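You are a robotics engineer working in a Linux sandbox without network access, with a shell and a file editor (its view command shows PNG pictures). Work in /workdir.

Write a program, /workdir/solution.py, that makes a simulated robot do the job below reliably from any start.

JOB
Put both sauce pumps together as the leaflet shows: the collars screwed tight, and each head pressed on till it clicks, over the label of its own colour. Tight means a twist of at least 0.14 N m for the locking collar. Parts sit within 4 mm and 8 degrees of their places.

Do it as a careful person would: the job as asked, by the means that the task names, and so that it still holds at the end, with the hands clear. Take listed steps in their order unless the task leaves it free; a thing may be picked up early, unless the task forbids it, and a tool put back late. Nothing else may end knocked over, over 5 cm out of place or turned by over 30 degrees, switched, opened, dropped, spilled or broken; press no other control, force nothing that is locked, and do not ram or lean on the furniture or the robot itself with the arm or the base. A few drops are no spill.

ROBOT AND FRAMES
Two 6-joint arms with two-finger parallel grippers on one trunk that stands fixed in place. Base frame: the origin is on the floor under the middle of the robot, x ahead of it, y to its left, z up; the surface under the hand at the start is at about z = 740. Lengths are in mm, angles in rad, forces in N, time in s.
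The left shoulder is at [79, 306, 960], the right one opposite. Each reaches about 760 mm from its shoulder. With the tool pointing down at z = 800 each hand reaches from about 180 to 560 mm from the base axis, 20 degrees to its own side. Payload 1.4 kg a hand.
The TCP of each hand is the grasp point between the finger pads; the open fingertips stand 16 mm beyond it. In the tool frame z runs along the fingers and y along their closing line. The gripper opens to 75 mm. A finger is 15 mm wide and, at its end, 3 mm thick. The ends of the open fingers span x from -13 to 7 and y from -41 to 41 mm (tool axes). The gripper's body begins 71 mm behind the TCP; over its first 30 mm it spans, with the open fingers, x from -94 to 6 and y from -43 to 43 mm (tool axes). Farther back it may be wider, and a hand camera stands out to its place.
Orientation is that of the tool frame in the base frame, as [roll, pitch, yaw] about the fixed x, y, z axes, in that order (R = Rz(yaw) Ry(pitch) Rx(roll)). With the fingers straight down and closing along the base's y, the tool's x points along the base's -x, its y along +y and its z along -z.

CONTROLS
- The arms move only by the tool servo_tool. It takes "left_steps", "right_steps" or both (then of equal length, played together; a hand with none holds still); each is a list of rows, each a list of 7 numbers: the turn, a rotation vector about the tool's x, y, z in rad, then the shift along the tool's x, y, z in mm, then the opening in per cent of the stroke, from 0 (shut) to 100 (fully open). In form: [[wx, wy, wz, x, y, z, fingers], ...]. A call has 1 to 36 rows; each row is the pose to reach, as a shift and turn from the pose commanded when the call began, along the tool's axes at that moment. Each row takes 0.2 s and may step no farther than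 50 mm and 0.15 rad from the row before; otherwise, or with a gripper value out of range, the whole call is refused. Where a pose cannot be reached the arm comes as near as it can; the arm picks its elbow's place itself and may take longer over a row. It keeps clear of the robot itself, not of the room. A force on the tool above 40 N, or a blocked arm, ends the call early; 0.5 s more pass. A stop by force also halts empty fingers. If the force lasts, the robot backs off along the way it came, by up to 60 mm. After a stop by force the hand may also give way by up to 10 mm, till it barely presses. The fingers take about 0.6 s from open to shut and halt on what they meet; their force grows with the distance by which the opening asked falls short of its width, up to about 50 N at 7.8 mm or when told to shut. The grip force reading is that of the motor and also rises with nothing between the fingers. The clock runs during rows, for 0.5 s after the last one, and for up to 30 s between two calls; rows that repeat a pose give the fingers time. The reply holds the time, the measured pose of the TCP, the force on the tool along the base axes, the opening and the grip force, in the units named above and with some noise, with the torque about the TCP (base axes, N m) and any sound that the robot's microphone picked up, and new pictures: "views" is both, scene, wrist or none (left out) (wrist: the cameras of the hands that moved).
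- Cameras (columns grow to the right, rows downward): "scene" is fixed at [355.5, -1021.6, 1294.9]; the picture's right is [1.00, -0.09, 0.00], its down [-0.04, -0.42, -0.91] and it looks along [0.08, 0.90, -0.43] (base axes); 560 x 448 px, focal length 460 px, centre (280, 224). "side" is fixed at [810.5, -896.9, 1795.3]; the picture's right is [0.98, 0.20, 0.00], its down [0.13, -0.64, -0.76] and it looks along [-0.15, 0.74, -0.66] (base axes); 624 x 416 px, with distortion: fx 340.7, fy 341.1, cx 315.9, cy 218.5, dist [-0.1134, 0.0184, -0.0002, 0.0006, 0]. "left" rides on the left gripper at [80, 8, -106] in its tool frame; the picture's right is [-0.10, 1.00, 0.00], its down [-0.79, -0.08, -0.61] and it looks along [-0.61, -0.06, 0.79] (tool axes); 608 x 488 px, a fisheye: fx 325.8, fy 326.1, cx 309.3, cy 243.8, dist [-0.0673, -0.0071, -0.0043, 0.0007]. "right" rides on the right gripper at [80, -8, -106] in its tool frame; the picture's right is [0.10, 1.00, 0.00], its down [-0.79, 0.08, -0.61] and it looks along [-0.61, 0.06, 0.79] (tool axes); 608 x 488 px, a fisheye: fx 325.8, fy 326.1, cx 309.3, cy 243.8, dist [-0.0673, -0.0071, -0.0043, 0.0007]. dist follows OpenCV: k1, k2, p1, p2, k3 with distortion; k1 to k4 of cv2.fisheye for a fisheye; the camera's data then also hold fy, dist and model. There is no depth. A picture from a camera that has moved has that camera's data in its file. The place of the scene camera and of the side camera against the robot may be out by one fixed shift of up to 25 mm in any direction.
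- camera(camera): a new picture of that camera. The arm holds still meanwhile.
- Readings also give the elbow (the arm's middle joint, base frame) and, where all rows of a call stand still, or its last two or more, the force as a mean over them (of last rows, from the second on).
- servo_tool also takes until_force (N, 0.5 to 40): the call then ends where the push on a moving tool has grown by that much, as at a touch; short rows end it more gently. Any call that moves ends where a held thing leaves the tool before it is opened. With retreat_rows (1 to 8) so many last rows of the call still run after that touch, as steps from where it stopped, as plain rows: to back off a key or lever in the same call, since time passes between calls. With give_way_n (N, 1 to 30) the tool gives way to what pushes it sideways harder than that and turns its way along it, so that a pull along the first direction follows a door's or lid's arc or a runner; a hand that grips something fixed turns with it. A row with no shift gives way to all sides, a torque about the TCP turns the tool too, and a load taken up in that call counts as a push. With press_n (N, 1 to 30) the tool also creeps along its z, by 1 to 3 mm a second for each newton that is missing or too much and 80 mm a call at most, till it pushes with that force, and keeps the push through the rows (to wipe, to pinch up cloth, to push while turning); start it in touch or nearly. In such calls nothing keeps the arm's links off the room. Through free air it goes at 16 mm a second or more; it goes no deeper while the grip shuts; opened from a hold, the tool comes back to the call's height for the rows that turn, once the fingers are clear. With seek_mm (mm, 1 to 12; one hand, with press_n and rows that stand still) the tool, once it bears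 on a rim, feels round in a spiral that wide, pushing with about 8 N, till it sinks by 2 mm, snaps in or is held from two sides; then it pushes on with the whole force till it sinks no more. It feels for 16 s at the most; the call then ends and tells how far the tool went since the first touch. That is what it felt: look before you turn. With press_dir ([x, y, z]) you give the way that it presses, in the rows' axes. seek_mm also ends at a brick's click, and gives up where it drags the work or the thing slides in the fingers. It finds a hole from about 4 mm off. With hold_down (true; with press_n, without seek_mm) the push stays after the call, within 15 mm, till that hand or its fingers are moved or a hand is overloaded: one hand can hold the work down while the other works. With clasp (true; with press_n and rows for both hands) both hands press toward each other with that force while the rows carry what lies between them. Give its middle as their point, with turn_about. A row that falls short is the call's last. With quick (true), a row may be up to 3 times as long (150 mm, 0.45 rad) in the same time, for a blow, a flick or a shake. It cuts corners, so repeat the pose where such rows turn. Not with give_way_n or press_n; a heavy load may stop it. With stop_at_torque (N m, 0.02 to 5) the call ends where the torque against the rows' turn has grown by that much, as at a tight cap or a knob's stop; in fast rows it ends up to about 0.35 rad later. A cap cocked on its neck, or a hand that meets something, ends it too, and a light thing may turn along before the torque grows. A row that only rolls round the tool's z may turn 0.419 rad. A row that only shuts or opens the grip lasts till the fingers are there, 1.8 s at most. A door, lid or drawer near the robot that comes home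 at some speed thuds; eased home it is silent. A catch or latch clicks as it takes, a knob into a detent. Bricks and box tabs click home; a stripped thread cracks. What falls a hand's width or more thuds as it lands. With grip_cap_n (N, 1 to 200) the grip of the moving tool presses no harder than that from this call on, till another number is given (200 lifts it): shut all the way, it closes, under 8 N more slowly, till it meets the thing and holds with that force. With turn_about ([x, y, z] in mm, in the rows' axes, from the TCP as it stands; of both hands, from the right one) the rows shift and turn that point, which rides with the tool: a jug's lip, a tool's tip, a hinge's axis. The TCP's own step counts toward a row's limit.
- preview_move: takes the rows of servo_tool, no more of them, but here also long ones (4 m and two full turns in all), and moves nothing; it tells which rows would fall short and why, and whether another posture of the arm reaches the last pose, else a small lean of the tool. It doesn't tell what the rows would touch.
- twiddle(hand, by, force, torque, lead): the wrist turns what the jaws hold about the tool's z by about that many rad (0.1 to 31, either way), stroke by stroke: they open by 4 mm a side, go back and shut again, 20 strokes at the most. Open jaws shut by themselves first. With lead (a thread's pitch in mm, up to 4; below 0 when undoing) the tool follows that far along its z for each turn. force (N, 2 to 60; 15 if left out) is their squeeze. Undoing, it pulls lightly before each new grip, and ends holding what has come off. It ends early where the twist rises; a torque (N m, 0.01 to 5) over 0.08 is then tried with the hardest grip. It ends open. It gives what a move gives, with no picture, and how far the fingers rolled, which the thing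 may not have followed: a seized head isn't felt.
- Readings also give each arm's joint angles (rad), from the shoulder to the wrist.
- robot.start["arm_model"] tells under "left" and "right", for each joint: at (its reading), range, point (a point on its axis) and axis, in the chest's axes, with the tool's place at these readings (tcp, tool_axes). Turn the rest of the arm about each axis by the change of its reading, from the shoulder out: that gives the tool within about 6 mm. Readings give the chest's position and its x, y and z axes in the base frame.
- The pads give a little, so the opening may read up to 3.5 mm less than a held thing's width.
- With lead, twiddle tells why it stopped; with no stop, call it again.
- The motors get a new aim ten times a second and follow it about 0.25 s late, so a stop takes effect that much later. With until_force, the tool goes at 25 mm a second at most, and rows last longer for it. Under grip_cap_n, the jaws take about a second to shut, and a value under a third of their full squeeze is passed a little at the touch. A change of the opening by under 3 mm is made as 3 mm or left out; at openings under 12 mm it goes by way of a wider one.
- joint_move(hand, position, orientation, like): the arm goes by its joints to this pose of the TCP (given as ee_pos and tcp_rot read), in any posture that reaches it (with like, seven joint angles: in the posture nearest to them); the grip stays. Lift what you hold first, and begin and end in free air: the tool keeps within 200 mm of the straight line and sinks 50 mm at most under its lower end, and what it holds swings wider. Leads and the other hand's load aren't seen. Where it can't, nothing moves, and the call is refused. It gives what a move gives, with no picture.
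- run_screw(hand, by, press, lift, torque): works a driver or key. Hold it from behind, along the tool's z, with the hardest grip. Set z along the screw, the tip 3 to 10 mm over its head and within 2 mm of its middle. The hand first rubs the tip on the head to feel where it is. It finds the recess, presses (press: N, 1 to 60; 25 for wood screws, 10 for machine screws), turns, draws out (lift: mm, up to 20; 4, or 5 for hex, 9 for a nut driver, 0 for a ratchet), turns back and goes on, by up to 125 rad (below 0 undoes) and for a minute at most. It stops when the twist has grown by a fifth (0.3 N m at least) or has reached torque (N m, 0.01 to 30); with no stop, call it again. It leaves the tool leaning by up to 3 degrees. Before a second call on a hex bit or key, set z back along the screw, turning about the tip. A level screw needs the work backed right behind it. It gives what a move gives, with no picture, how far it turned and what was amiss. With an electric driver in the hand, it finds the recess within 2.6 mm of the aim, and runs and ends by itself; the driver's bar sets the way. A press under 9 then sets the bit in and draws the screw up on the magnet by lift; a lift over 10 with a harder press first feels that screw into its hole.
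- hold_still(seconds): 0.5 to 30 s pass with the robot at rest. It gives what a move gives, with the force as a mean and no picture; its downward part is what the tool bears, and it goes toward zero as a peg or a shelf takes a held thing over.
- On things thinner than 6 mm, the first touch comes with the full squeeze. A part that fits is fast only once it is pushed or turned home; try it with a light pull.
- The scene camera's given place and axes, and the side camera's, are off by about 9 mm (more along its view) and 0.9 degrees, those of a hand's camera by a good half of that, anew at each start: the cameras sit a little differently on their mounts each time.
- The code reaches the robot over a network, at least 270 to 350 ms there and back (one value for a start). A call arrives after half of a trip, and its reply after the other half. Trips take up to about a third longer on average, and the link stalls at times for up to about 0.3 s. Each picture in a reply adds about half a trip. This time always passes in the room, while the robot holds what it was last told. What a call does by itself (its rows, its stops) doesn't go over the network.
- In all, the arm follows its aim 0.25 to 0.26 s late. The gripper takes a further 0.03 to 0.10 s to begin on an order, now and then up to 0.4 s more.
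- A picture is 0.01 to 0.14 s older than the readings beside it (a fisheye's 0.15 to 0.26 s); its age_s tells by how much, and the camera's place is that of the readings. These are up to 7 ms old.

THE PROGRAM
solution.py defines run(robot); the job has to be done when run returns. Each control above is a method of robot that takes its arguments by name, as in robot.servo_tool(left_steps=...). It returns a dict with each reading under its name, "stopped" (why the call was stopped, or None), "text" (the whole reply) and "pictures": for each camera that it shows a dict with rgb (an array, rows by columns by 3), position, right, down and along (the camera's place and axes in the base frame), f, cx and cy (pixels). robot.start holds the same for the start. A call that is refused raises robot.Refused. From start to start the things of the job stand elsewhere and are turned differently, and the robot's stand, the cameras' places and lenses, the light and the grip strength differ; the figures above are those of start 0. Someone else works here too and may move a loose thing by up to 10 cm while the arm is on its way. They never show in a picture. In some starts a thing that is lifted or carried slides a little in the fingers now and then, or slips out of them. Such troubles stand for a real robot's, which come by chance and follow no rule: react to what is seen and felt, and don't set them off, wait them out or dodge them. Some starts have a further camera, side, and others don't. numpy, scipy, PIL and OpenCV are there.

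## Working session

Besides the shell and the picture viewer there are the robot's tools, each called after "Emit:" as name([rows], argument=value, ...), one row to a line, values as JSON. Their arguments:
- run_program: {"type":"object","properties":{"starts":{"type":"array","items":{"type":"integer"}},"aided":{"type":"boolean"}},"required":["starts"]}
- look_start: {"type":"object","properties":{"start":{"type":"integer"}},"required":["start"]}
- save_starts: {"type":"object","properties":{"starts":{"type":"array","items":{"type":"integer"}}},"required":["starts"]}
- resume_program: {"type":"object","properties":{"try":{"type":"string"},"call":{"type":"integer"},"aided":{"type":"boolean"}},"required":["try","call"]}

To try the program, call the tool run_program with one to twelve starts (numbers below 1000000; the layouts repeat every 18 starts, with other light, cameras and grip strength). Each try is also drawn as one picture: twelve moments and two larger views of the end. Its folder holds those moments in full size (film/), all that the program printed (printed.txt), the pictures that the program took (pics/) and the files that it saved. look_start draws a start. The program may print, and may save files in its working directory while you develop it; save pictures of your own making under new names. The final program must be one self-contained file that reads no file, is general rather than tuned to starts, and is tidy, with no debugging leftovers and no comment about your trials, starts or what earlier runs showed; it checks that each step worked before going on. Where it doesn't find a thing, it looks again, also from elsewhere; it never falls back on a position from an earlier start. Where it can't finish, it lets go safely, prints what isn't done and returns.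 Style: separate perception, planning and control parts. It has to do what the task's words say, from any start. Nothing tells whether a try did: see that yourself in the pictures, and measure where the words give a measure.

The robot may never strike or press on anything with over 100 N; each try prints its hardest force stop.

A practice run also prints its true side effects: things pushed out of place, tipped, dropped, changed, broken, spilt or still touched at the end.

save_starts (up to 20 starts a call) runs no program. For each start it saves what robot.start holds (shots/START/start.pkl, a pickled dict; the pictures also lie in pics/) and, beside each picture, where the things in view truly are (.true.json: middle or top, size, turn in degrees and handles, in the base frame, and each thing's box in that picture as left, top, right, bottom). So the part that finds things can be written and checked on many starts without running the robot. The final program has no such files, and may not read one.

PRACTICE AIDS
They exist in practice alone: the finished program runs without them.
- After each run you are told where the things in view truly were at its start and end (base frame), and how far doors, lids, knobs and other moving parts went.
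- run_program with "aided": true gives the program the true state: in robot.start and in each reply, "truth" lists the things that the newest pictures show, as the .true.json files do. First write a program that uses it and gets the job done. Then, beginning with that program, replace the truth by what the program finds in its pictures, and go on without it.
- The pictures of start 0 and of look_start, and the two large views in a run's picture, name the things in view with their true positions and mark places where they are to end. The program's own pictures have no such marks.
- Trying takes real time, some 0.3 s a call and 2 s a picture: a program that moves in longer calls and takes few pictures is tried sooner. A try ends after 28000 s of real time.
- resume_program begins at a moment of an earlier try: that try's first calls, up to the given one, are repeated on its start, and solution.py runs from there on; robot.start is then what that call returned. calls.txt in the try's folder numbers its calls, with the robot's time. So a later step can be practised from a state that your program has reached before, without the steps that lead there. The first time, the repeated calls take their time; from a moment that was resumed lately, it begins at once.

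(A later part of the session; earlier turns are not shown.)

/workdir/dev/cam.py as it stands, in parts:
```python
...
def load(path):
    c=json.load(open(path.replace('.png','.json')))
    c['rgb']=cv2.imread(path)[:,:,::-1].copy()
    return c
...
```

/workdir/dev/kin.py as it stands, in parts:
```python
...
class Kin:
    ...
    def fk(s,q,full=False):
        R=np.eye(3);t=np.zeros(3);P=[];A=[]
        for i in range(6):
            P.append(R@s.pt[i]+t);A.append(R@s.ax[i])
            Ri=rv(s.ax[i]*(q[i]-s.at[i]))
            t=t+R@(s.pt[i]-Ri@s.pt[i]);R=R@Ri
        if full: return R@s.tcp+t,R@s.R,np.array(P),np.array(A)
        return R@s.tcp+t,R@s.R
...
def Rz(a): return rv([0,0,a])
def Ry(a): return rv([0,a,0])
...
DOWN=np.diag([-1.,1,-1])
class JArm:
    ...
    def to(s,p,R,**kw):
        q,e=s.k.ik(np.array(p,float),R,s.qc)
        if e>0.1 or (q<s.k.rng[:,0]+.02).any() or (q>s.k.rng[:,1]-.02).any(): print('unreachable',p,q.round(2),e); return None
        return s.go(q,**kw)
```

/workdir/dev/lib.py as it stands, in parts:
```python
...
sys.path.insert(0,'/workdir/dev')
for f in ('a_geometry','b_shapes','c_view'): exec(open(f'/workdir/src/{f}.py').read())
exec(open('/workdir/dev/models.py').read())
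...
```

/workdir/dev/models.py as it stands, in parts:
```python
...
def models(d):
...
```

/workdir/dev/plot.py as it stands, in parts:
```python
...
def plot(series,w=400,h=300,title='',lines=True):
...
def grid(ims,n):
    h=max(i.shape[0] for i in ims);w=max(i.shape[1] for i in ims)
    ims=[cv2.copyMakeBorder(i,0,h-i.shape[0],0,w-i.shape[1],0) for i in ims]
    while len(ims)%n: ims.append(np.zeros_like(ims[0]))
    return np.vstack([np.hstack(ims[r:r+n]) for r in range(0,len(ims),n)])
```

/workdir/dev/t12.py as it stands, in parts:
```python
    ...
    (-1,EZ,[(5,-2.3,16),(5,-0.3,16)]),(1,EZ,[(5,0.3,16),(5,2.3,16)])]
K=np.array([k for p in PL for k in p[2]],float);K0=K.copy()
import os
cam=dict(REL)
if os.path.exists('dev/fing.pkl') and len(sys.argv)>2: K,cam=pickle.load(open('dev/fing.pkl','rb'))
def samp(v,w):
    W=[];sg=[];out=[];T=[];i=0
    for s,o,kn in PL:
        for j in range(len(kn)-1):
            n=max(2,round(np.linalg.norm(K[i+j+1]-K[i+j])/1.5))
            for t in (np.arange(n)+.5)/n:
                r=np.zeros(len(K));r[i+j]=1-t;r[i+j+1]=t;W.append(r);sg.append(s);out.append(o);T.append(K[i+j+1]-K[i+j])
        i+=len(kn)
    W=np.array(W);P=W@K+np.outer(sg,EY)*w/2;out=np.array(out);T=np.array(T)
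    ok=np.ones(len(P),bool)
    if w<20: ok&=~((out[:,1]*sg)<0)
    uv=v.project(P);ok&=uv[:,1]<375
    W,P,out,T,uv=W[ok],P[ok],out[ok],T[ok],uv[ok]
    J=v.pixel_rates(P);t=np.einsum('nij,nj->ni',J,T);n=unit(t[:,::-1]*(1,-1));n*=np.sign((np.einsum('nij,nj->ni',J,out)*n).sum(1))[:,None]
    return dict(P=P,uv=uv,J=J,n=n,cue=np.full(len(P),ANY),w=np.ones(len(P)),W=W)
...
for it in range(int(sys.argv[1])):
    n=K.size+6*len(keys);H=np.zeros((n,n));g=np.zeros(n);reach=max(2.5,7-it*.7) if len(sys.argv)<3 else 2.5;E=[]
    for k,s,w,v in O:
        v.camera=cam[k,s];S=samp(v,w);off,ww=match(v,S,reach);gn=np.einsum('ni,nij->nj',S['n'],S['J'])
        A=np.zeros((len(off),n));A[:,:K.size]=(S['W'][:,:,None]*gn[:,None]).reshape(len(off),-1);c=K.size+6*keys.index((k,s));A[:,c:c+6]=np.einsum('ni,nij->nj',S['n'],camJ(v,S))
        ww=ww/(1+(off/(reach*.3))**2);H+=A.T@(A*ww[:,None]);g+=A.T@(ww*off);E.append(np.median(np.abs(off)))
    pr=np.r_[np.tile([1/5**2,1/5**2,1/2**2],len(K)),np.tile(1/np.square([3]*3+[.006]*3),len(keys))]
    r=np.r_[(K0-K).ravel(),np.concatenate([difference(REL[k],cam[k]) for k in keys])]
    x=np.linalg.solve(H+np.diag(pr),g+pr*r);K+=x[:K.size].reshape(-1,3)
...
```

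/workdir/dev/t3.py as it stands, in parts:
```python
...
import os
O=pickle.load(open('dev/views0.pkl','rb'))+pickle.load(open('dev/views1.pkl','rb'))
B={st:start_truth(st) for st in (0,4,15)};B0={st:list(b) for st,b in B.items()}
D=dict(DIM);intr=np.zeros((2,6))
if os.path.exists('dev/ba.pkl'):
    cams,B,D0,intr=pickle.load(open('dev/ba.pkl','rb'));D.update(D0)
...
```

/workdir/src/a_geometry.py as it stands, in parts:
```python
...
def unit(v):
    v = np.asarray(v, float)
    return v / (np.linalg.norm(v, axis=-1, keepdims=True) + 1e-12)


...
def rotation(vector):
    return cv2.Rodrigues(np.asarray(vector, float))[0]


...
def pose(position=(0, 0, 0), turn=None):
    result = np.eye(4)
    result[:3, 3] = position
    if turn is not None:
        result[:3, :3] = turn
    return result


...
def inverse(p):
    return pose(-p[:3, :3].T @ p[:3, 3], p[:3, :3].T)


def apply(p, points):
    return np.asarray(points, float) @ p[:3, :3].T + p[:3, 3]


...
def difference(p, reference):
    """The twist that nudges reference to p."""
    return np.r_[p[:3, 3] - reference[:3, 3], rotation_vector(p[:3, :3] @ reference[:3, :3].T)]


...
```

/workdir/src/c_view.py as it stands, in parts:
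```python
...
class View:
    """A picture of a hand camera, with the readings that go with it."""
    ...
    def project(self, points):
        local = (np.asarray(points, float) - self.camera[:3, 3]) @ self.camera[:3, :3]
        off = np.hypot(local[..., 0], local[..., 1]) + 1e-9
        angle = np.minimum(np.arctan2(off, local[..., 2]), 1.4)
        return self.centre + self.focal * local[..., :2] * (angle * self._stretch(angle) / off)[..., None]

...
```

View /workdir/v/a.jpg

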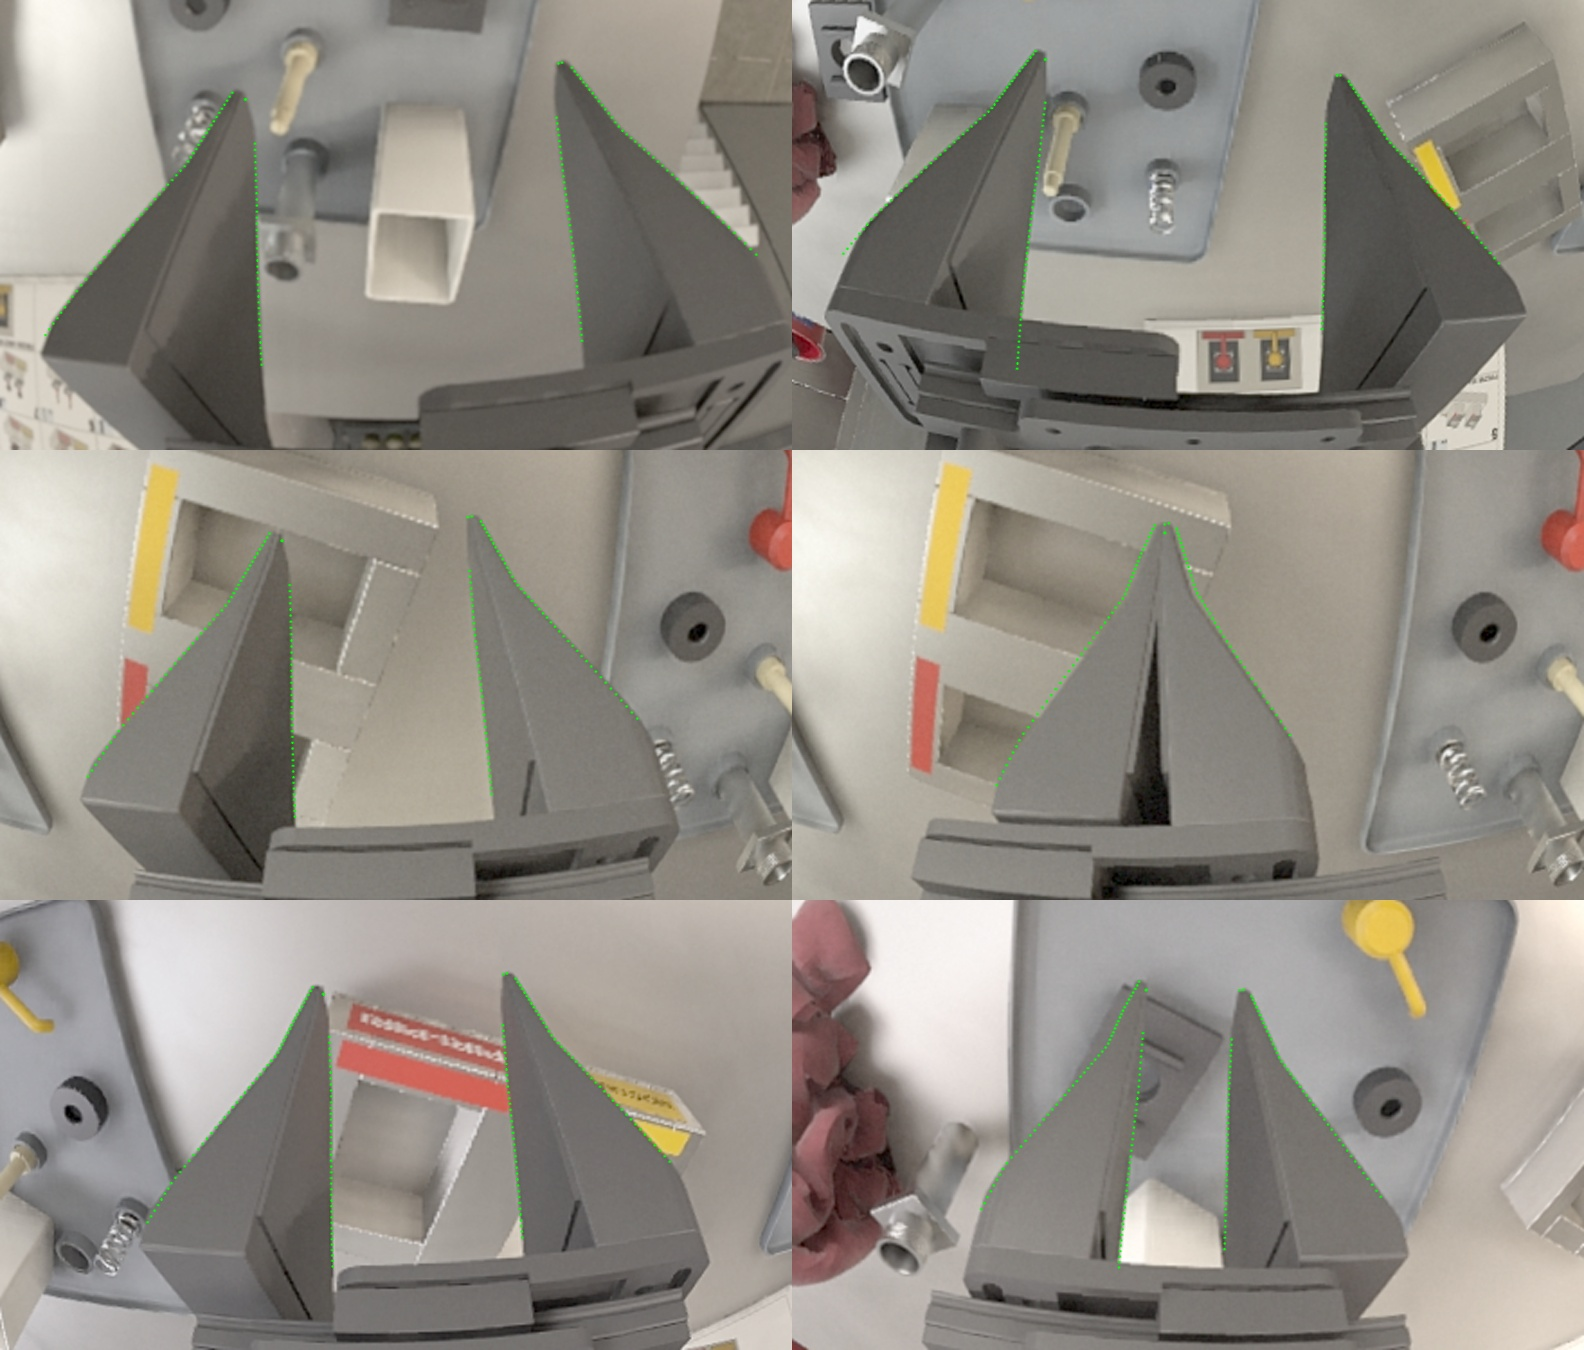

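```bash
cd /workdir && export OMP_NUM_THREADS=1 OPENBLAS_NUM_THREADS=1 && python - <<'E'
s=open('dev/t12.py').read()
a=s.index('PL=[');b=s.index('K=np.array')
s=s[:a]+'''PL=[(1,EY,[(7,2.2,14.5),(7,5.5,-6),(7,12.3,-25),(7,20,-45)]),
    (1,-EY,[(-7.5,0,14),(-24,0.5,-5),(-44,1.8,-28)]),
    (1,EZ,[(5.5,0.4,16),(5.5,1.8,16)])]
'''+s[b:]
s=s.replace("    W=np.array(W);P=W@K+np.outer(sg,EY)*w/2;out=np.array(out);T=np.array(T)\n","    W=np.array(W*2);m=np.repeat([[1,1,1],[1,-1,1]],len(sg),0);sg=m[:,1];P=(W@K+EY*w/2)*m;out=np.array(out*2)*m;T=np.array(T*2)*m\n")
s=s.replace("W,P,out,T,uv=W[ok]","m=m[ok];W,P,out,T,uv=W[ok]").replace("W=W)","W=W,m=m)").replace("*gn[:,None])","*(gn*S['m'])[:,None])")
s=s.replace("K,cam=pickle.load","_,cam=pickle.load").replace("[1/5**2,1/5**2,1/2**2]","[1/.3**2,1/2**2,1/.5**2]")
s=s.replace("    r=np.r_[(K0-K)","    pr[12:21:3]=.04\n    r=np.r_[(K0-K)").replace("if len(sys.argv)<3 else 2.5","if len(sys.argv)<3 else max(2.5,5-it*.4)")
open('dev/t12.py','w').write(s)
E
python dev/t12.py 20 x
```

```text
[0.77 0.6  0.39 0.06 0.05 0.06]
[0.8  0.76 0.34 0.05 0.05 0.06]
0 [0.99 1.67];1 [0.33 1.26];2 [0.31 1.17];3 [0.32 1.2 ];4 [0.32 1.26];5 [0.32 1.26];6 [0.31 1.26];7 [0.31 1.32];8 [0.31 1.38];9 [0.31 1.45];10 [0.31 1.51];11 [0.32 1.6 ];12 [0.32 1.7 ];13 [0.32 1.77];14 [0.33 1.83];15 [0.33 1.88];16 [0.33 1.93];17 [0.33 1.97];18 [0.33 2.  ];19 [0.34 2.07];
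[[7.1, 2.8, 14.5], [6.7, 7.2, -9.0], [7.4, 13.0, -24.9], [7.2, 21.6, -45.0]]
[[-7.6, -0.1, 14.0], [-23.5, 0.4, -3.8], [-45.3, 2.0, -28.0]]
[[5.2, -0.4, 16.2], [5.2, -0.4, 16.2]]
[ 0.75 -0.94  1.17 -0.09  0.05 -0.07] [4.12 2.89 4.82 0.27 0.25 0.27]
```

```bash
cd /workdir && python - <<'E'
import json,glob,pickle,numpy as np
t=json.load(open(glob.glob('shots/0/pics/*scene.true.json')[0]))
for x in t['things']:
    if 'leaf' in x['name'] or 'shirt' in x['name'].lower() or 'stand' in x['name']: print(x)
names=set()
for s in range(18):
    seen={}
    for f in glob.glob(f'shots/{s}/pics/*.true.json'):
        for x in json.load(open(f))['things']: seen[x['name']]=x
    names|=set(seen)
    print(s,[(k[:9],x['centre'],x['yaw'],x.get('size')) for k,x in seen.items() if 'leaf' in k or 'shirt' in k.lower() or 'stand' in k])
print(names)
d=pickle.load(open('shots/3/start.pkl','rb'));print(d.keys());print(d['arm_model']['right']);print(d['text'][:1500])
E
```

```text
{'name': 'sauce pump stand', 'centre': [361.0, -27.0, 765.0], 'size': [210.0, 130.0, 50.0], 'yaw': -18.0, 'tilt': 0, 'foot_top_z': [740.0, 790.0], 'box': [190, 228, 289, 280]}
0 [('sauce pum', [361.0, -27.0, 765.0], -18.0, [210.0, 130.0, 50.0])]
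1 [('sauce pum', [428.0, 91.0, 765.0], -24.0, [210.0, 130.0, 50.0])]
2 [('sauce pum', [482.0, 136.0, 765.0], 41.0, [210.0, 130.0, 50.0])]Traceback (most recent call last):
  File "<stdin>", line 11, in <module>
KeyError: 'yaw'
```

```bash
cd /workdir && python - <<'E'
import json,glob,pickle,numpy as np
names=set()
for s in range(18):
    seen={}
    for f in glob.glob(f'shots/{s}/pics/*.true.json'):
        for x in json.load(open(f))['things']: seen[x['name']]=x
    names|=set(seen)
    print(s,[(k[:9],x['centre'],x.get('yaw'),x.get('size') if 'stand' not in k else '') for k,x in seen.items() if 'leaf' in k or 'shirt' in k.lower() or 'stand' in k])
print(names)
d=pickle.load(open('shots/3/start.pkl','rb'));print(d.keys());print(d['arm_model']['right']);print(d['text'][:1200])
E
```

```text
0 [('sauce pum', [361.0, -27.0, 765.0], -18.0, '')]
1 [('sauce pum', [428.0, 91.0, 765.0], -24.0, '')]
2 [('sauce pum', [482.0, 136.0, 765.0], 41.0, '')]
3 [('sauce pum', [473.0, 201.0, 765.0], -114.0, ''), ('red staff', [488.0, -437.0, 784.0], None, None)]
4 [('sauce pum', [352.0, 39.0, 765.0], 137.0, '')]
5 [('sauce pum', [430.0, 150.0, 765.0], -30.0, ''), ('red staff', [438.0, -537.0, 784.0], None, None)]
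6 [('sauce pum', [319.0, 22.0, 765.0], -129.0, '')]
7 [('sauce pum', [298.0, 181.0, 765.0], 157.0, '')]
8 [('sauce pum', [386.0, 75.0, 765.0], -178.0, '')]
9 [('sauce pum', [375.0, 181.0, 765.0], 78.0, ''), ('red staff', [488.0, -487.0, 784.0], None, None)]
10 [('sauce pum', [471.0, 129.0, 765.0], 38.0, '')]
11 [('sauce pum', [394.0, 97.0, 765.0], -180.0, '')]
12 [('sauce pum', [353.0, 135.0, 765.0], 100.0, ''), ('red staff', [438.0, -487.0, 784.0], None, None)]
13 [('sauce pum', [363.0, 66.0, 765.0], 8.0, '')]
14 [('sauce pum', [333.0, 34.0, 765.0], 113.0, '')]
15 [('sauce pum', [335.0, 7.0, 765.0], -167.0, '')]
16 [('sauce pum', [394.0, 83.0, 765.0], -160.0, '')]
17 [('sauce pum', [359.0, 62.0, 765.0], 54.0, '')]
{'sauce jar', 'locking collar', 'left sauce pump tray', 'pump barrel', 'yellow pump head', 'red staff t-shirt', 'pump piston', 'right sauce pump tray', 'pump spring', 'jar lid', 'red pump head', 'sauce pump stand'}
dict_keys(['stopped', 'text', 'time', 'left_ee_pos', 'left_tcp_rot', 'left_ft_force', 'left_moment', 'left_grip_width', 'left_grasp_force', 'left_joint angles', 'left_elbow', 'right_ee_pos', 'right_tcp_rot', 'right_ft_force', 'right_moment', 'right_grip_width', 'right_grasp_force', 'right_joint angles', 'right_elbow', 'chest position', 'chest axes', 'head pan, tilt', 'pictures', 'arm_model'])
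{'at': [-0.38223, 0.11816, 0.0, 1.74201, 1.31458, 1.58301, -0.37106], 'range': [[-2.58309, 3.01942], [-1.53589, 2.05949], [0.0, 0.0], [0.03491, 3.05433], [-1.53589, 1.53589], [0.03491, 3.10669], [-2.05949, 2.05949]], 'point': [[60.0, -300.0, -40.9], [78.6, -307.4, 0.0], [78.6, -307.4, 0.0], [107.5, -319.1, 262.2], [341.2, -413.0, 249.7], [375.5, -426.9, 174.5], [337.7, -412.1, 140.5]], 'axis': [[0.0, 0.0, 1.0], [0.3731, 0.9278, 0.0], [0.0, 0.0, 0.0], [0.3731, 0.9278, 0.0], [0.3731, 0.9278, 0.0], [-0.9273, 0.3729, 0.0332], [-0.0354, 0.001, -0.9994]], 'slides': [False, False, False, False, False, False, False], 'tcp': [289.0, -411.5, 11.1], 'tool_axes': [[-0.9993, 0.011, 0.0354], [0.011, 0.9999, 0.0006], [-0.0354, 0.001, -0.9994]]}
time: 0.0
left_ee_pos: [221.4, 506.7, 969.2]
left_tcp_rot: [3.142, -0.016, -3.128]
left_ft_force: [-0.6, 0.0, -0.7]
left_moment: [0.02, -0.05, 0.0]
left_grip_width: 75.0
left_grasp_force: 0.1
left_joint angles: [-0.784, 0.086, 0.0, 1.782, 1.285, 1.583, -0.77]
left_elbow: [90.0, 330.1, 1222.9]
right_ee_pos: [289.1, -411.6, 971.0]
right_tcp_rot: [3.141, -0.035, 3.131]
right_ft_force: [0.2, -0.1, 1.2]
right_moment: [-0.02, 0.05, 0.02]
right_grip_width: 75.0
right_grasp_force: 0.1
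right_joint angles: [-0.382, 0.119, 0.0, 1.742, 1.314, 1.583, -0.372]
right_elbow: [106.9, -318.9, 1222.0]
chest position: [0.1, 0.2, 960.1]
chest axes: [[1.0, 0.0, 0.0], [0.0, 1.0, 0.0], [0.0, 0.0, 1.0]]
head pan, tilt: [0.194, 0.976]
```

View /workdir/v/sc0.jpg

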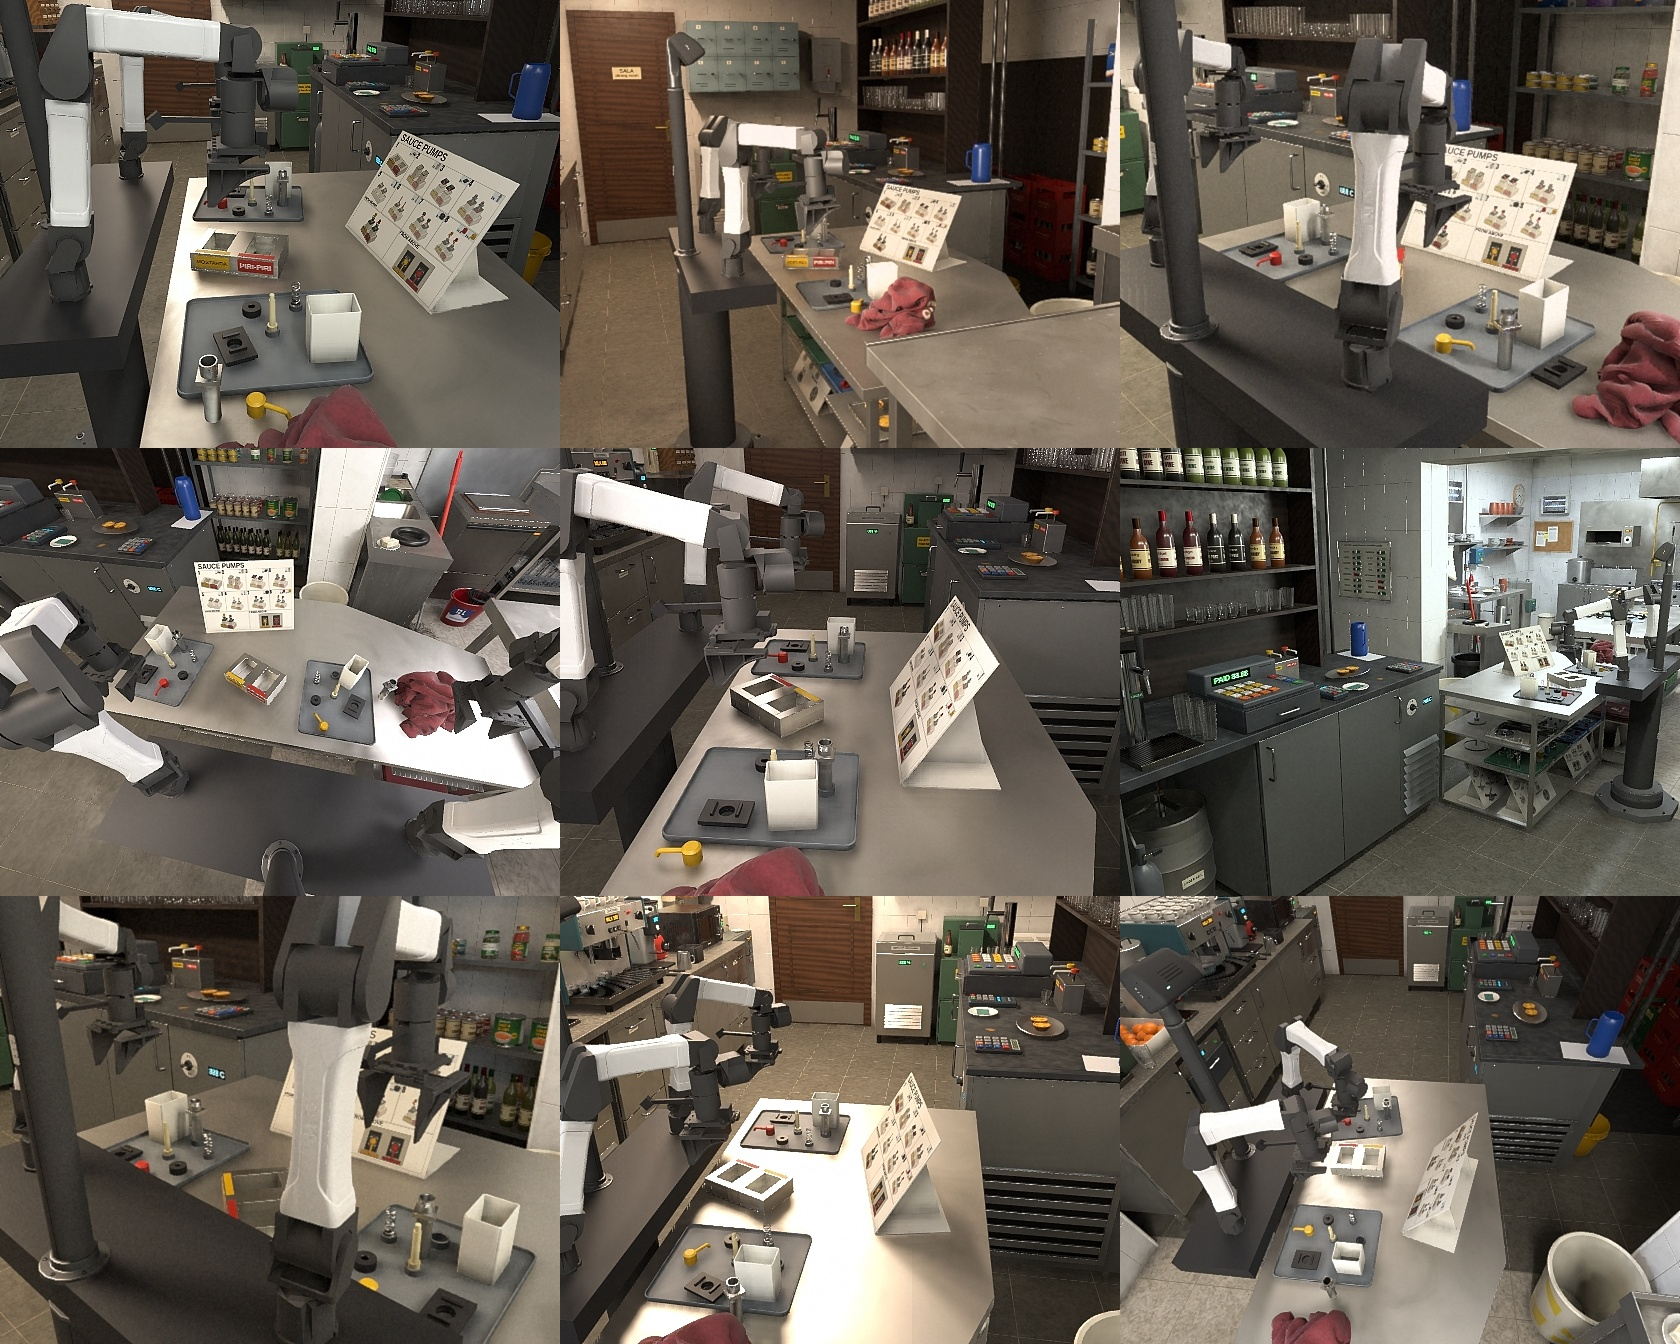

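```bash
cd /workdir && cat > src/b_arm.py <<'E'


# ======================================================================
# The arms' geometry
# ======================================================================

SQUARE_POSTURE = np.array([0, 0, 1, 1, 1, 0]) * np.pi / 2


def swing(axis, point, angle):
    """The motion of a turn about a line."""
    turn = rotation(axis * angle)
    return pose(point - turn @ point, turn)


class Kinematics:
    """An arm as it is built: a turning base, three joints in one upright plane, and two at the wrist."""

    def __init__(self, model, chest):
        self.indices = [i for i, axis in enumerate(model["axis"]) if any(axis)]
        self.first_joints = np.array(model["at"])[self.indices]
        self.range = np.array(model["range"])[self.indices]
        self.zero = self.first_joints
        self.points = np.array(model["point"])[self.indices] + chest
        self.axes = unit(np.array(model["axis"])[self.indices])
        self.zero_tool = pose(np.add(model["tcp"], chest), np.array(model["tool_axes"]).T)
        tool, self.points, axes = self.forward(SQUARE_POSTURE)
        self.zero, self.axes, self.zero_tool = SQUARE_POSTURE, axes.round(), pose(tool[:3, 3], tool[:3, :3].round())
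        self.points[:, 1] = self.points[0, 1]
        self.points[4:] = (self.points[5, 0], self.points[0, 1], self.points[4, 2])
        self.base = self.points[0]
        self.wrist = apply(inverse(self.zero_tool), self.points[5])

    def forward(self, joints):
        """The tool's pose, and a point on each joint's axis with the axis."""
        motion, points, axes = np.eye(4), [], []
        for axis, point, angle in zip(self.axes, self.points, joints - self.zero):
            points.append(motion[:3, :3] @ point + motion[:3, 3])
            axes.append(motion[:3, :3] @ axis)
            motion = motion @ swing(axis, point, angle)
        return motion @ self.zero_tool, np.array(points), np.array(axes)

    def tool(self, joints):
        return self.forward(joints)[0]

    def jacobian(self, joints, point):
        """The twist about a point for a turn of each joint."""
        _, points, axes = self.forward(joints)
        return np.vstack([np.cross(axes, point - points).T, axes.T])

    def gravity(self, joints):
        """Roughly the torque (N m) that the arm's own weight puts on each joint."""
        tool, points, axes = self.forward(joints)
        centres = np.array([points[0], (points[1] + points[2]) / 2, (points[2] + points[3]) / 2, points[4], points[5],
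                            apply(tool, (-44, 0, -90))])
        weights = np.triu(np.tile([0, 1.2, 0.9, 0.45, 0.4, 0.7], (6, 1))) * 9.81e-3
        moments = weights @ centres - weights.sum(1)[:, None] * points
        return axes[:, 1] * moments[:, 0] - axes[:, 0] * moments[:, 1]

    def solve(self, tools):
        """The joints for one tool pose or many; NaN where the arm is too short."""
        tools = np.asarray(tools)
        wrist = tools[..., :3, :3] @ self.wrist + tools[..., :3, 3]
        out, across = wrist[..., 0] - self.base[0], wrist[..., 1] - self.base[1]
        yaw = np.arctan2(across, out)
        turn = tools[..., :3, :3] @ self.zero_tool[:3, :3].T
        cos, sin = np.cos(yaw)[..., None], np.sin(yaw)[..., None]
        ahead, aside = cos * turn[..., 0, :] + sin * turn[..., 1, :], cos * turn[..., 1, :] - sin * turn[..., 0, :]
        pitch = np.arctan2(ahead[..., 2], turn[..., 2, 2])
        lean, roll = np.arcsin(np.clip(-aside[..., 2], -1, 1)), np.arctan2(aside[..., 0], aside[..., 1])
        shoulder, elbow, knuckle, hinge = self.points[1:5, 2] + 1j * (self.points[1:5, 0] - self.base[0])
        upper, fore = elbow - shoulder, knuckle - elbow
        goal = wrist[..., 2] + 1j * np.hypot(out, across) - (hinge - knuckle) * np.exp(1j * pitch) - shoulder
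        cosine = (abs(goal) ** 2 - abs(upper) ** 2 - abs(fore) ** 2) / (2 * abs(upper) * abs(fore))
        bend = np.arccos(np.where(abs(cosine) < 1, cosine, np.nan)) - np.angle(fore / upper)
        lift = np.angle(goal) - np.angle(upper + fore * np.exp(1j * np.nan_to_num(bend)))
        angles = np.stack([yaw, lift, bend, pitch - lift - bend, lean, roll], -1)
        return self.zero + angles * self.axes.sum(1)

    def leeway(self, joints):
        """How far (rad) the joints are from their ends and the arm from being stretched; negative if beyond."""
        ends = np.minimum(joints - self.range[:, 0], self.range[:, 1] - joints).min(-1)
        return np.nan_to_num(np.minimum(ends, (joints[..., 2] - 0.45) / 2), nan=-1)
E
mv src/b_shapes.py src/c_shapes.py; mv src/c_view.py src/d_view.py; sed -i "s/('a_geometry','b_shapes','c_view')/('a_geometry','b_arm','c_shapes','d_view')/" dev/lib.py
cat > dev/t13.py <<'E'
exec(open('/workdir/dev/lib.py').read())
rng=np.random.default_rng(0)
for s in (0,3,8):
  d=pickle.load(open(f'shots/{s}/start.pkl','rb'))
  for side in ('left','right'):
    K=Kinematics(d['arm_model'][side],np.array([0,0,960.]));K0=Kin(d['arm_model'][side]);E=[]
    for i in range(100):
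        q=K.zero+rng.uniform(-.7,.7,6);T=K.tool(q);E.append(np.r_[np.abs(K.solve(T)-q).max()*1e3,np.abs(difference(T,pose(*K0.fk(q)))).max()])
    print(np.max(E,0),K.wrist,K.gravity(K.zero))
t=time.time()
for i in range(1000):K.forward(q)
print(time.time()-t);t=time.time()
for i in range(1000):K.solve(T)
print(time.time()-t)
E
python dev/t13.py
cat dev/kin.py > solution.py; cat >> solution.py <<'E'
import pickle
def run(robot):
    a=JArm(robot,'left'); out=[]
    a.grip=0
    for p,R in (([480,100,0],DOWN),([300,140,0],Rz(-1.2)@DOWN),([560,100,0],Rz(-.4)@Ry(-.5)@DOWN)):
        p=np.array(p,float)
        a.to(p+[0,0,900],R); a.to(p+[0,0,800],R); n=len(a.log); z=800;f0=None
        while z>690:
            z-=4; r=a.to(p+[0,0,z],R,hold=2); f=r['left_ft_force'][2]
            if z==784: f0=f
            if r['stopped'] or (f0 is not None and f>26): break
        for d in ((0,4),(0,8),(0,12),(0,16),(0,8),(0,0),(0,-8),(0,-12),(0,-16),(0,0),(6,0),(12,0),(0,0),(-6,0),(-12,0),(0,0)):
            a.to(p+[*d,z],R,hold=2)
        for w in (.02,.04,.06,.08,0,-.02,-.04,-.06,0): a.to(p+[0,0,z],Rz(w)@R,hold=2)
        while z<790:
            z+=8; a.to(p+[0,0,z],R,hold=2)
        out.append(a.log[n:]); a.to(p+[0,0,900],R)
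    r=robot.joint_move(hand='left',position=[400,200,950],orientation=[3.1416,0,3.1416]);print(r['text'])
    pickle.dump(out,open('log.pkl','wb'))
E
```

```text
[3141.59    0.03] [ -44.03    0.06 -166.3 ] [0.   4.81 4.81 0.   0.   0.  ]
[3269.46    0.02] [ -44.01   -0.06 -166.27] [ 0.    4.81  4.81  0.    0.   -0.  ]
[3141.59    0.04] [ -43.98   -0.01 -166.28] [ 0.    4.81  4.81  0.   -0.    0.  ]
[3141.59    0.04] [ -44.1     0.02 -166.37] [ 0.    4.81  4.81 -0.   -0.    0.  ]
[3141.59    0.02] [ -43.97   -0.03 -166.23] [ 0.    4.81  4.81  0.   -0.    0.  ]
[3141.59    0.02] [ -43.97    0.01 -166.31] [ 0.    4.81  4.81  0.   -0.    0.  ]
0.07380032539367676
0.03921008110046387
```

Emit:
run_program(starts=[0], aided=true)

```text
start 0: the program ran to its end; ended at 284 s after 193 calls; force stops 0; side effects: none; picture: runs/010_start0/film.png
truly, at the start (base frame, mm): sauce pump stand middle [361.0, -27.0, 765.0], turned -18.0 degrees; sauce jar middle [498.0, 384.0, 796.0], turned -98.0 degrees; jar lid middle [350.0, 403.0, 754.0], turned -98.0 degrees; pump barrel middle [502.0, 300.0, 799.0], turned -98.0 degrees; pump spring middle [453.0, 233.0, 774.0], turned -98.0 degrees; pump piston middle [408.0, 313.0, 788.0], turned -98.0 degrees; sauce jar middle [506.0, -378.0, 796.0], turned 88.0 degrees; jar lid middle [336.0, -351.0, 754.0], turned 16.0 degrees; pump barrel middle [299.0, -495.0, 795.0], turned 175.0 degrees; pump spring middle [463.0, -240.0, 774.0], turned -90.0 degrees; pump piston middle [408.0, -313.0, 788.0], turned -90.0 degrees; locking collar middle [364.0, 250.0, 752.0], turned -8.0 degrees; yellow pump head middle [384.0, -502.0, 754.0], turned 60.0 degrees; locking collar middle [373.0, -245.0, 752.0],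 turned 0.0 degrees; red pump head middle [295.0, 310.0, 758.0], turned -98.0 degrees; left sauce pump tray middle [405.0, 326.0, 749.0], turned -98.0 degrees
truly, at the end (base frame, mm): sauce pump stand middle [361.0, -27.0, 765.0], turned -18.0 degrees; sauce jar middle [498.0, 384.0, 796.0], turned -98.0 degrees; jar lid middle [350.0, 403.0, 754.0], turned -98.0 degrees; pump barrel middle [502.0, 300.0, 799.0], turned -98.0 degrees; pump spring middle [453.0, 233.0, 774.0], turned -98.0 degrees; pump piston middle [408.0, 313.0, 788.0], turned -98.0 degrees; sauce jar middle [506.0, -378.0, 796.0], turned 88.0 degrees; jar lid middle [336.0, -351.0, 754.0], turned 16.0 degrees; pump barrel middle [299.0, -495.0, 795.0], turned 175.0 degrees; pump spring middle [463.0, -240.0, 774.0], turned -90.0 degrees; pump piston middle [408.0, -313.0, 788.0], turned -90.0 degrees; locking collar middle [364.0, 250.0, 752.0], turned -8.0 degrees; yellow pump head middle [384.0, -502.0, 754.0], turned 60.0 degrees; locking collar middle [373.0, -245.0, 752.0], turned 0.0 degrees; red pump head middle [295.0, 310.0, 758.0], turned -98.0 degrees; left sauce pump tray middle [405.0, 326.0, 749.0], turned -98.0 degrees
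unreachable [480. 100. 900.] [0.41 1.23 0.2  1.7  1.57 0.41] 2.895617213138337
unreachable [480. 100. 900.] [0.41 1.31 0.05 1.78 1.57 0.41] 1.2875355861497724
time: 284.1
left_ee_pos: [417.2, 195.6, 951.5]
left_tcp_rot: [-3.114, 0.066, 3.112]
left_ft_force: [1.0, -0.6, 0.5]
left_moment: [-0.04, -0.04, -0.05]
left_grip_width: 0.0
left_grasp_force: 38.7
left_joint angles: [0.253, 0.496, 0.0, 1.307, 1.267, 1.557, 0.222]
left_elbow: [200.8, 264.1, 1192.0]
right_ee_pos: [310.6, -246.0, 1014.3]
right_tcp_rot: [3.135, 0.01, -3.129]
right_ft_force: [-0.1, -0.8, 0.6]
right_moment: [-0.02, -0.01, -0.02]
right_grip_width: 75.0
right_grasp_force: 0.1
right_joint angles: [0.18, 0.101, 0.0, 1.581, 1.447, 1.566, 0.169]
right_elbow: [106.1, -292.0, 1223.0]
chest position: [0.0, 0.0, 960.0]
chest axes: [[1.0, 0.0, 0.0], [0.0, 1.0, 0.0], [0.0, 0.0, 1.0]]
```

```bash
cd /workdir && export OMP_NUM_THREADS=1 OPENBLAS_NUM_THREADS=1 && cat > dev/t14.py <<'E'
exec(open('/workdir/dev/lib.py').read())
d=pickle.load(open(f'shots/0/start.pkl','rb'))
K=Kinematics(d['arm_model']['left'],np.array([0,0,960.]));rng=np.random.default_rng(0)
print(K.points,K.axes)
for i in range(4):
    q=K.zero+rng.uniform(-.7,.7,6);print(q,K.solve(K.tool(q))-q)
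out=pickle.load(open('runs/010_start0/log.pkl','rb'));ims=[]
for L in out:
    P=np.array([K.tool(l['qm'])[:3,3] for l in L]);Pc=np.array([K.tool(l['qc'])[:3,3] for l in L]);F=np.array([l['f'] for l in L])
    ims.append(plot([(Pc[:,2],F[:,k]) for k in range(3)],title='F vs zc',w=500));ims.append(plot([(Pc[:,2],P[:,k]-P[0,k]) for k in range(3)],title='P vs zc',w=500))
    tau=np.array([K.jacobian(l['qm'],p).T@np.r_[np.array(l['f'])/1000,l['m']] for l,p in zip(L,P)]);e=np.array([l['qc']-l['qm'] for l in L])
    ims.append(plot([(np.arange(len(L)),F[:,k]) for k in range(3)],title='F',w=500))
    for j in range(6): ims.append(plot([(e[:,j]*1000,-tau[:,j])],title=f'j{j} tau vs e  slope {np.polyfit(e[:,j],-tau[:,j],1)[0]:.1f}',w=500,h=300))
cv2.imwrite('v/a.png',grid(ims[:9]+ims[18:],3)[:,:])
E
python dev/t14.py
```

```text
[[  60.    300.    919.1 ]
 [  79.96  300.    960.  ]
 [  80.02  300.   1223.97]
 [ 324.96  300.   1283.98]
 [ 325.03  300.   1209.97]
 [ 325.03  300.   1209.97]] [[ 0.  0. -1.]
 [ 0.  1.  0.]
 [ 0.  1. -0.]
 [ 0.  1. -0.]
 [ 1. -0. -0.]
 [ 0.  0.  1.]]
[ 0.19 -0.32  0.93  0.89  2.01  0.58] [-0.  0. -0.  0. -0.  0.]
[ 0.15  0.32  1.63  2.18  2.01 -0.7 ] [ 0. -0.  0. -0. -0.  0.]
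[ 0.5  -0.65  1.89  1.12  2.08  0.06] [-0. -0.  0. -0. -0. -0.]
[-0.28 -0.11  0.91  1.04  1.81  0.21] [-0. -0.  0. -0. -0. -0.]
```

View /workdir/v/a.png

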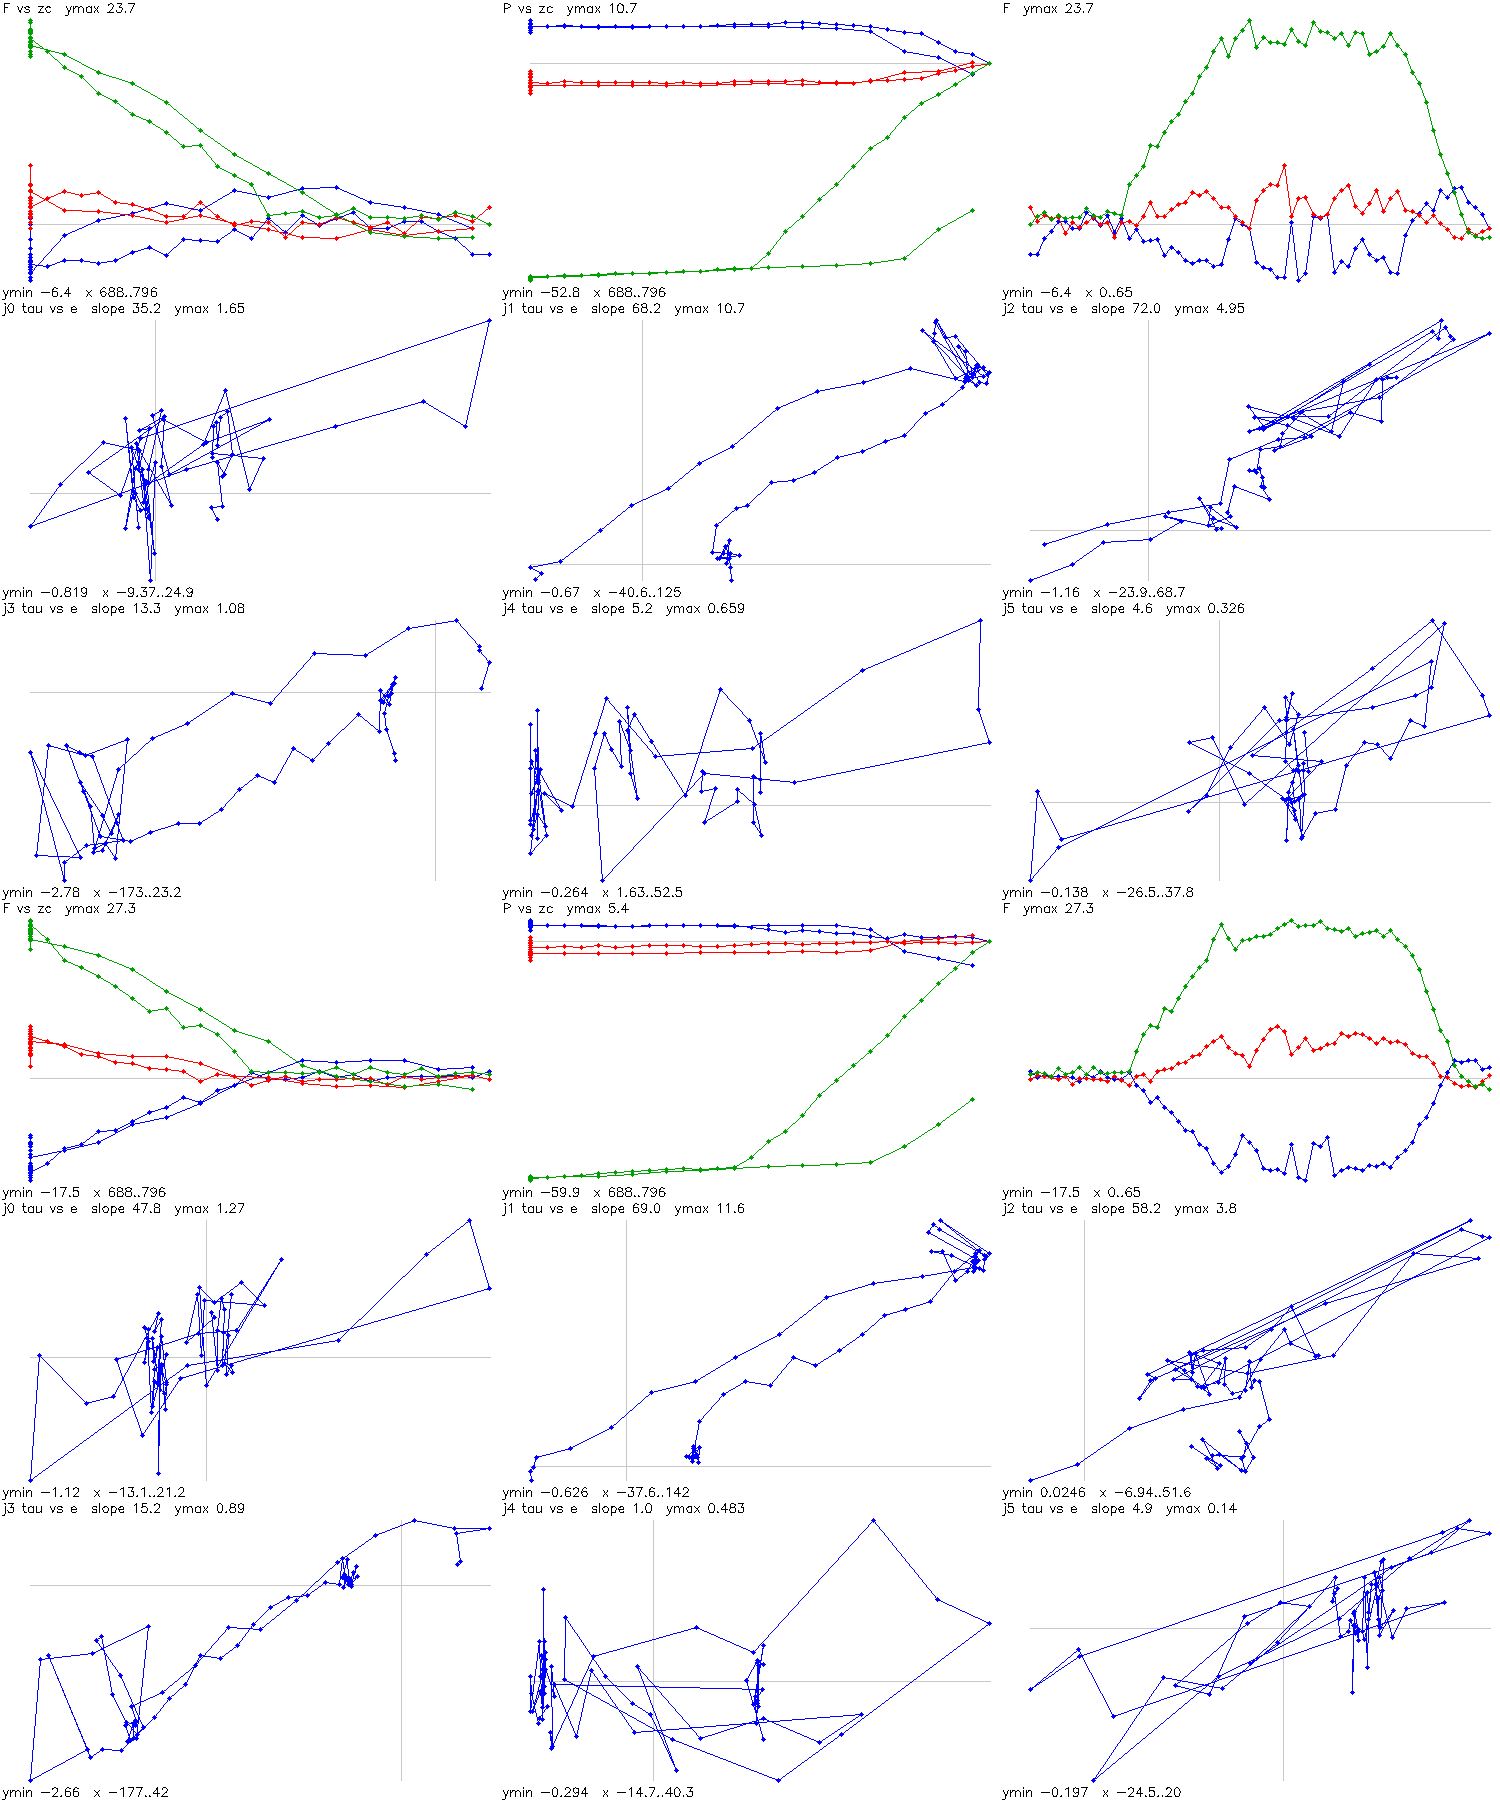

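```bash
cd /workdir && export OMP_NUM_THREADS=1 OPENBLAS_NUM_THREADS=1 && cat > dev/t15.py <<'E'
exec(open('/workdir/dev/lib.py').read())
O=pickle.load(open('dev/views0.pkl','rb'))+pickle.load(open('dev/views1.pkl','rb'))
cams,B,D,intr=pickle.load(open('dev/ba.pkl','rb'));M=models(D)
ims=[]
for name,h,sz,cnt in (('spring',30,45,12),('barrel',70,65,6),('lid',10,60,6),('piston',45,58,6)):
    C=[]
    for o,c in zip(O,cams):
        for n,p in B[o['st']]:
            if n!=name: continue
            v=View.__new__(View);pic=o['pic'];v.camera=c;v.focal=np.array([pic['f'],pic['fy']]);v.centre=np.array([pic['cx'],pic['cy']]);v.distortion=np.array(pic['dist'])
            P=apply(p,(0,0,h));u=v.project(P);d=np.linalg.norm(P-c[:3,3])
            if 60<u[0]<550 and 50<u[1]<(190 if abs(u[0]-305)>60 else 300): C.append((d,o,u))
    C.sort(key=lambda x:x[0])
    for d,o,u in C[:cnt*2:2]:
        r=sz*326/d;A=np.array([[2*r/260,0,u[0]-r],[0,2*r/260,u[1]-r]])
        im=cv2.warpAffine((255*(o['pic']['rgb'][:,:,::-1]/255.)**0.7).astype(np.uint8),A,(260,260),flags=cv2.WARP_INVERSE_MAP|cv2.INTER_CUBIC)
        cv2.putText(im,f'{d:.0f}',(2,12),0,.45,(0,255,0));ims.append(im)
cv2.imwrite('v/a.jpg',grid(ims,6))
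# dead bands
K=Kinematics(pickle.load(open('shots/0/start.pkl','rb'))['arm_model']['left'],np.array([0,0,960.]));KR=Kinematics(pickle.load(open('shots/0/start.pkl','rb'))['arm_model']['right'],np.array([0,0,960.]))
for j in range(6):
  for s in (-1,1):
    R=[]
    for a,b in zip(O,O[1:]):
        if a['side']!=b['side'] or a['st']!=b['st']: continue
        e=(b['l']['qc']-b['l']['qm'])[j]*1000
        if e*s>3: R.append(((K if b['side']=='left' else KR).gravity(b['l']['qm'])[j],e))
    R=np.array(R);A=np.c_[np.ones(len(R)),R[:,0],np.abs(R[:,0])*(j>2)];x=np.linalg.solve(A.T@A+np.eye(3)*.01,A.T@R[:,1]);print(j,s,len(R),x,np.std(R[:,1]-A@x).round(1),R[:,0].min().round(1),R[:,0].max().round(1))
E
python dev/t15.py
```

```text
0 -1 119 [-6.86  0.    0.  ] 2.2 0.0 0.0
0 1 136 [7.56 0.   0.  ] 2.4 0.0 0.0
1 -1 135 [-9.61 -2.06  0.  ] 5.9 1.4 9.8
1 1 151 [5.9  1.82 0.  ] 4.7 3.2 11.6
2 -1 136 [-41.96   3.97   0.  ] 6.0 4.4 5.7
2 1 151 [-5.26  4.01  0.  ] 4.1 3.8 5.7
3 -1 151 [-18.06  -5.2   -0.27] 4.2 -0.3 1.1
3 1 131 [20.41 -4.79 -3.68] 4.6 -0.3 0.9
4 -1 134 [-16.76  -5.17 -10.03] 4.5 -0.3 0.4
4 1 152 [17.14 -1.41  6.54] 4.3 -0.3 0.3
5 -1 149 [-13.94   0.3   -0.43] 3.6 -0.0 0.0
5 1 140 [14.66  0.4  -0.4 ] 3.3 -0.0 0.0
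```

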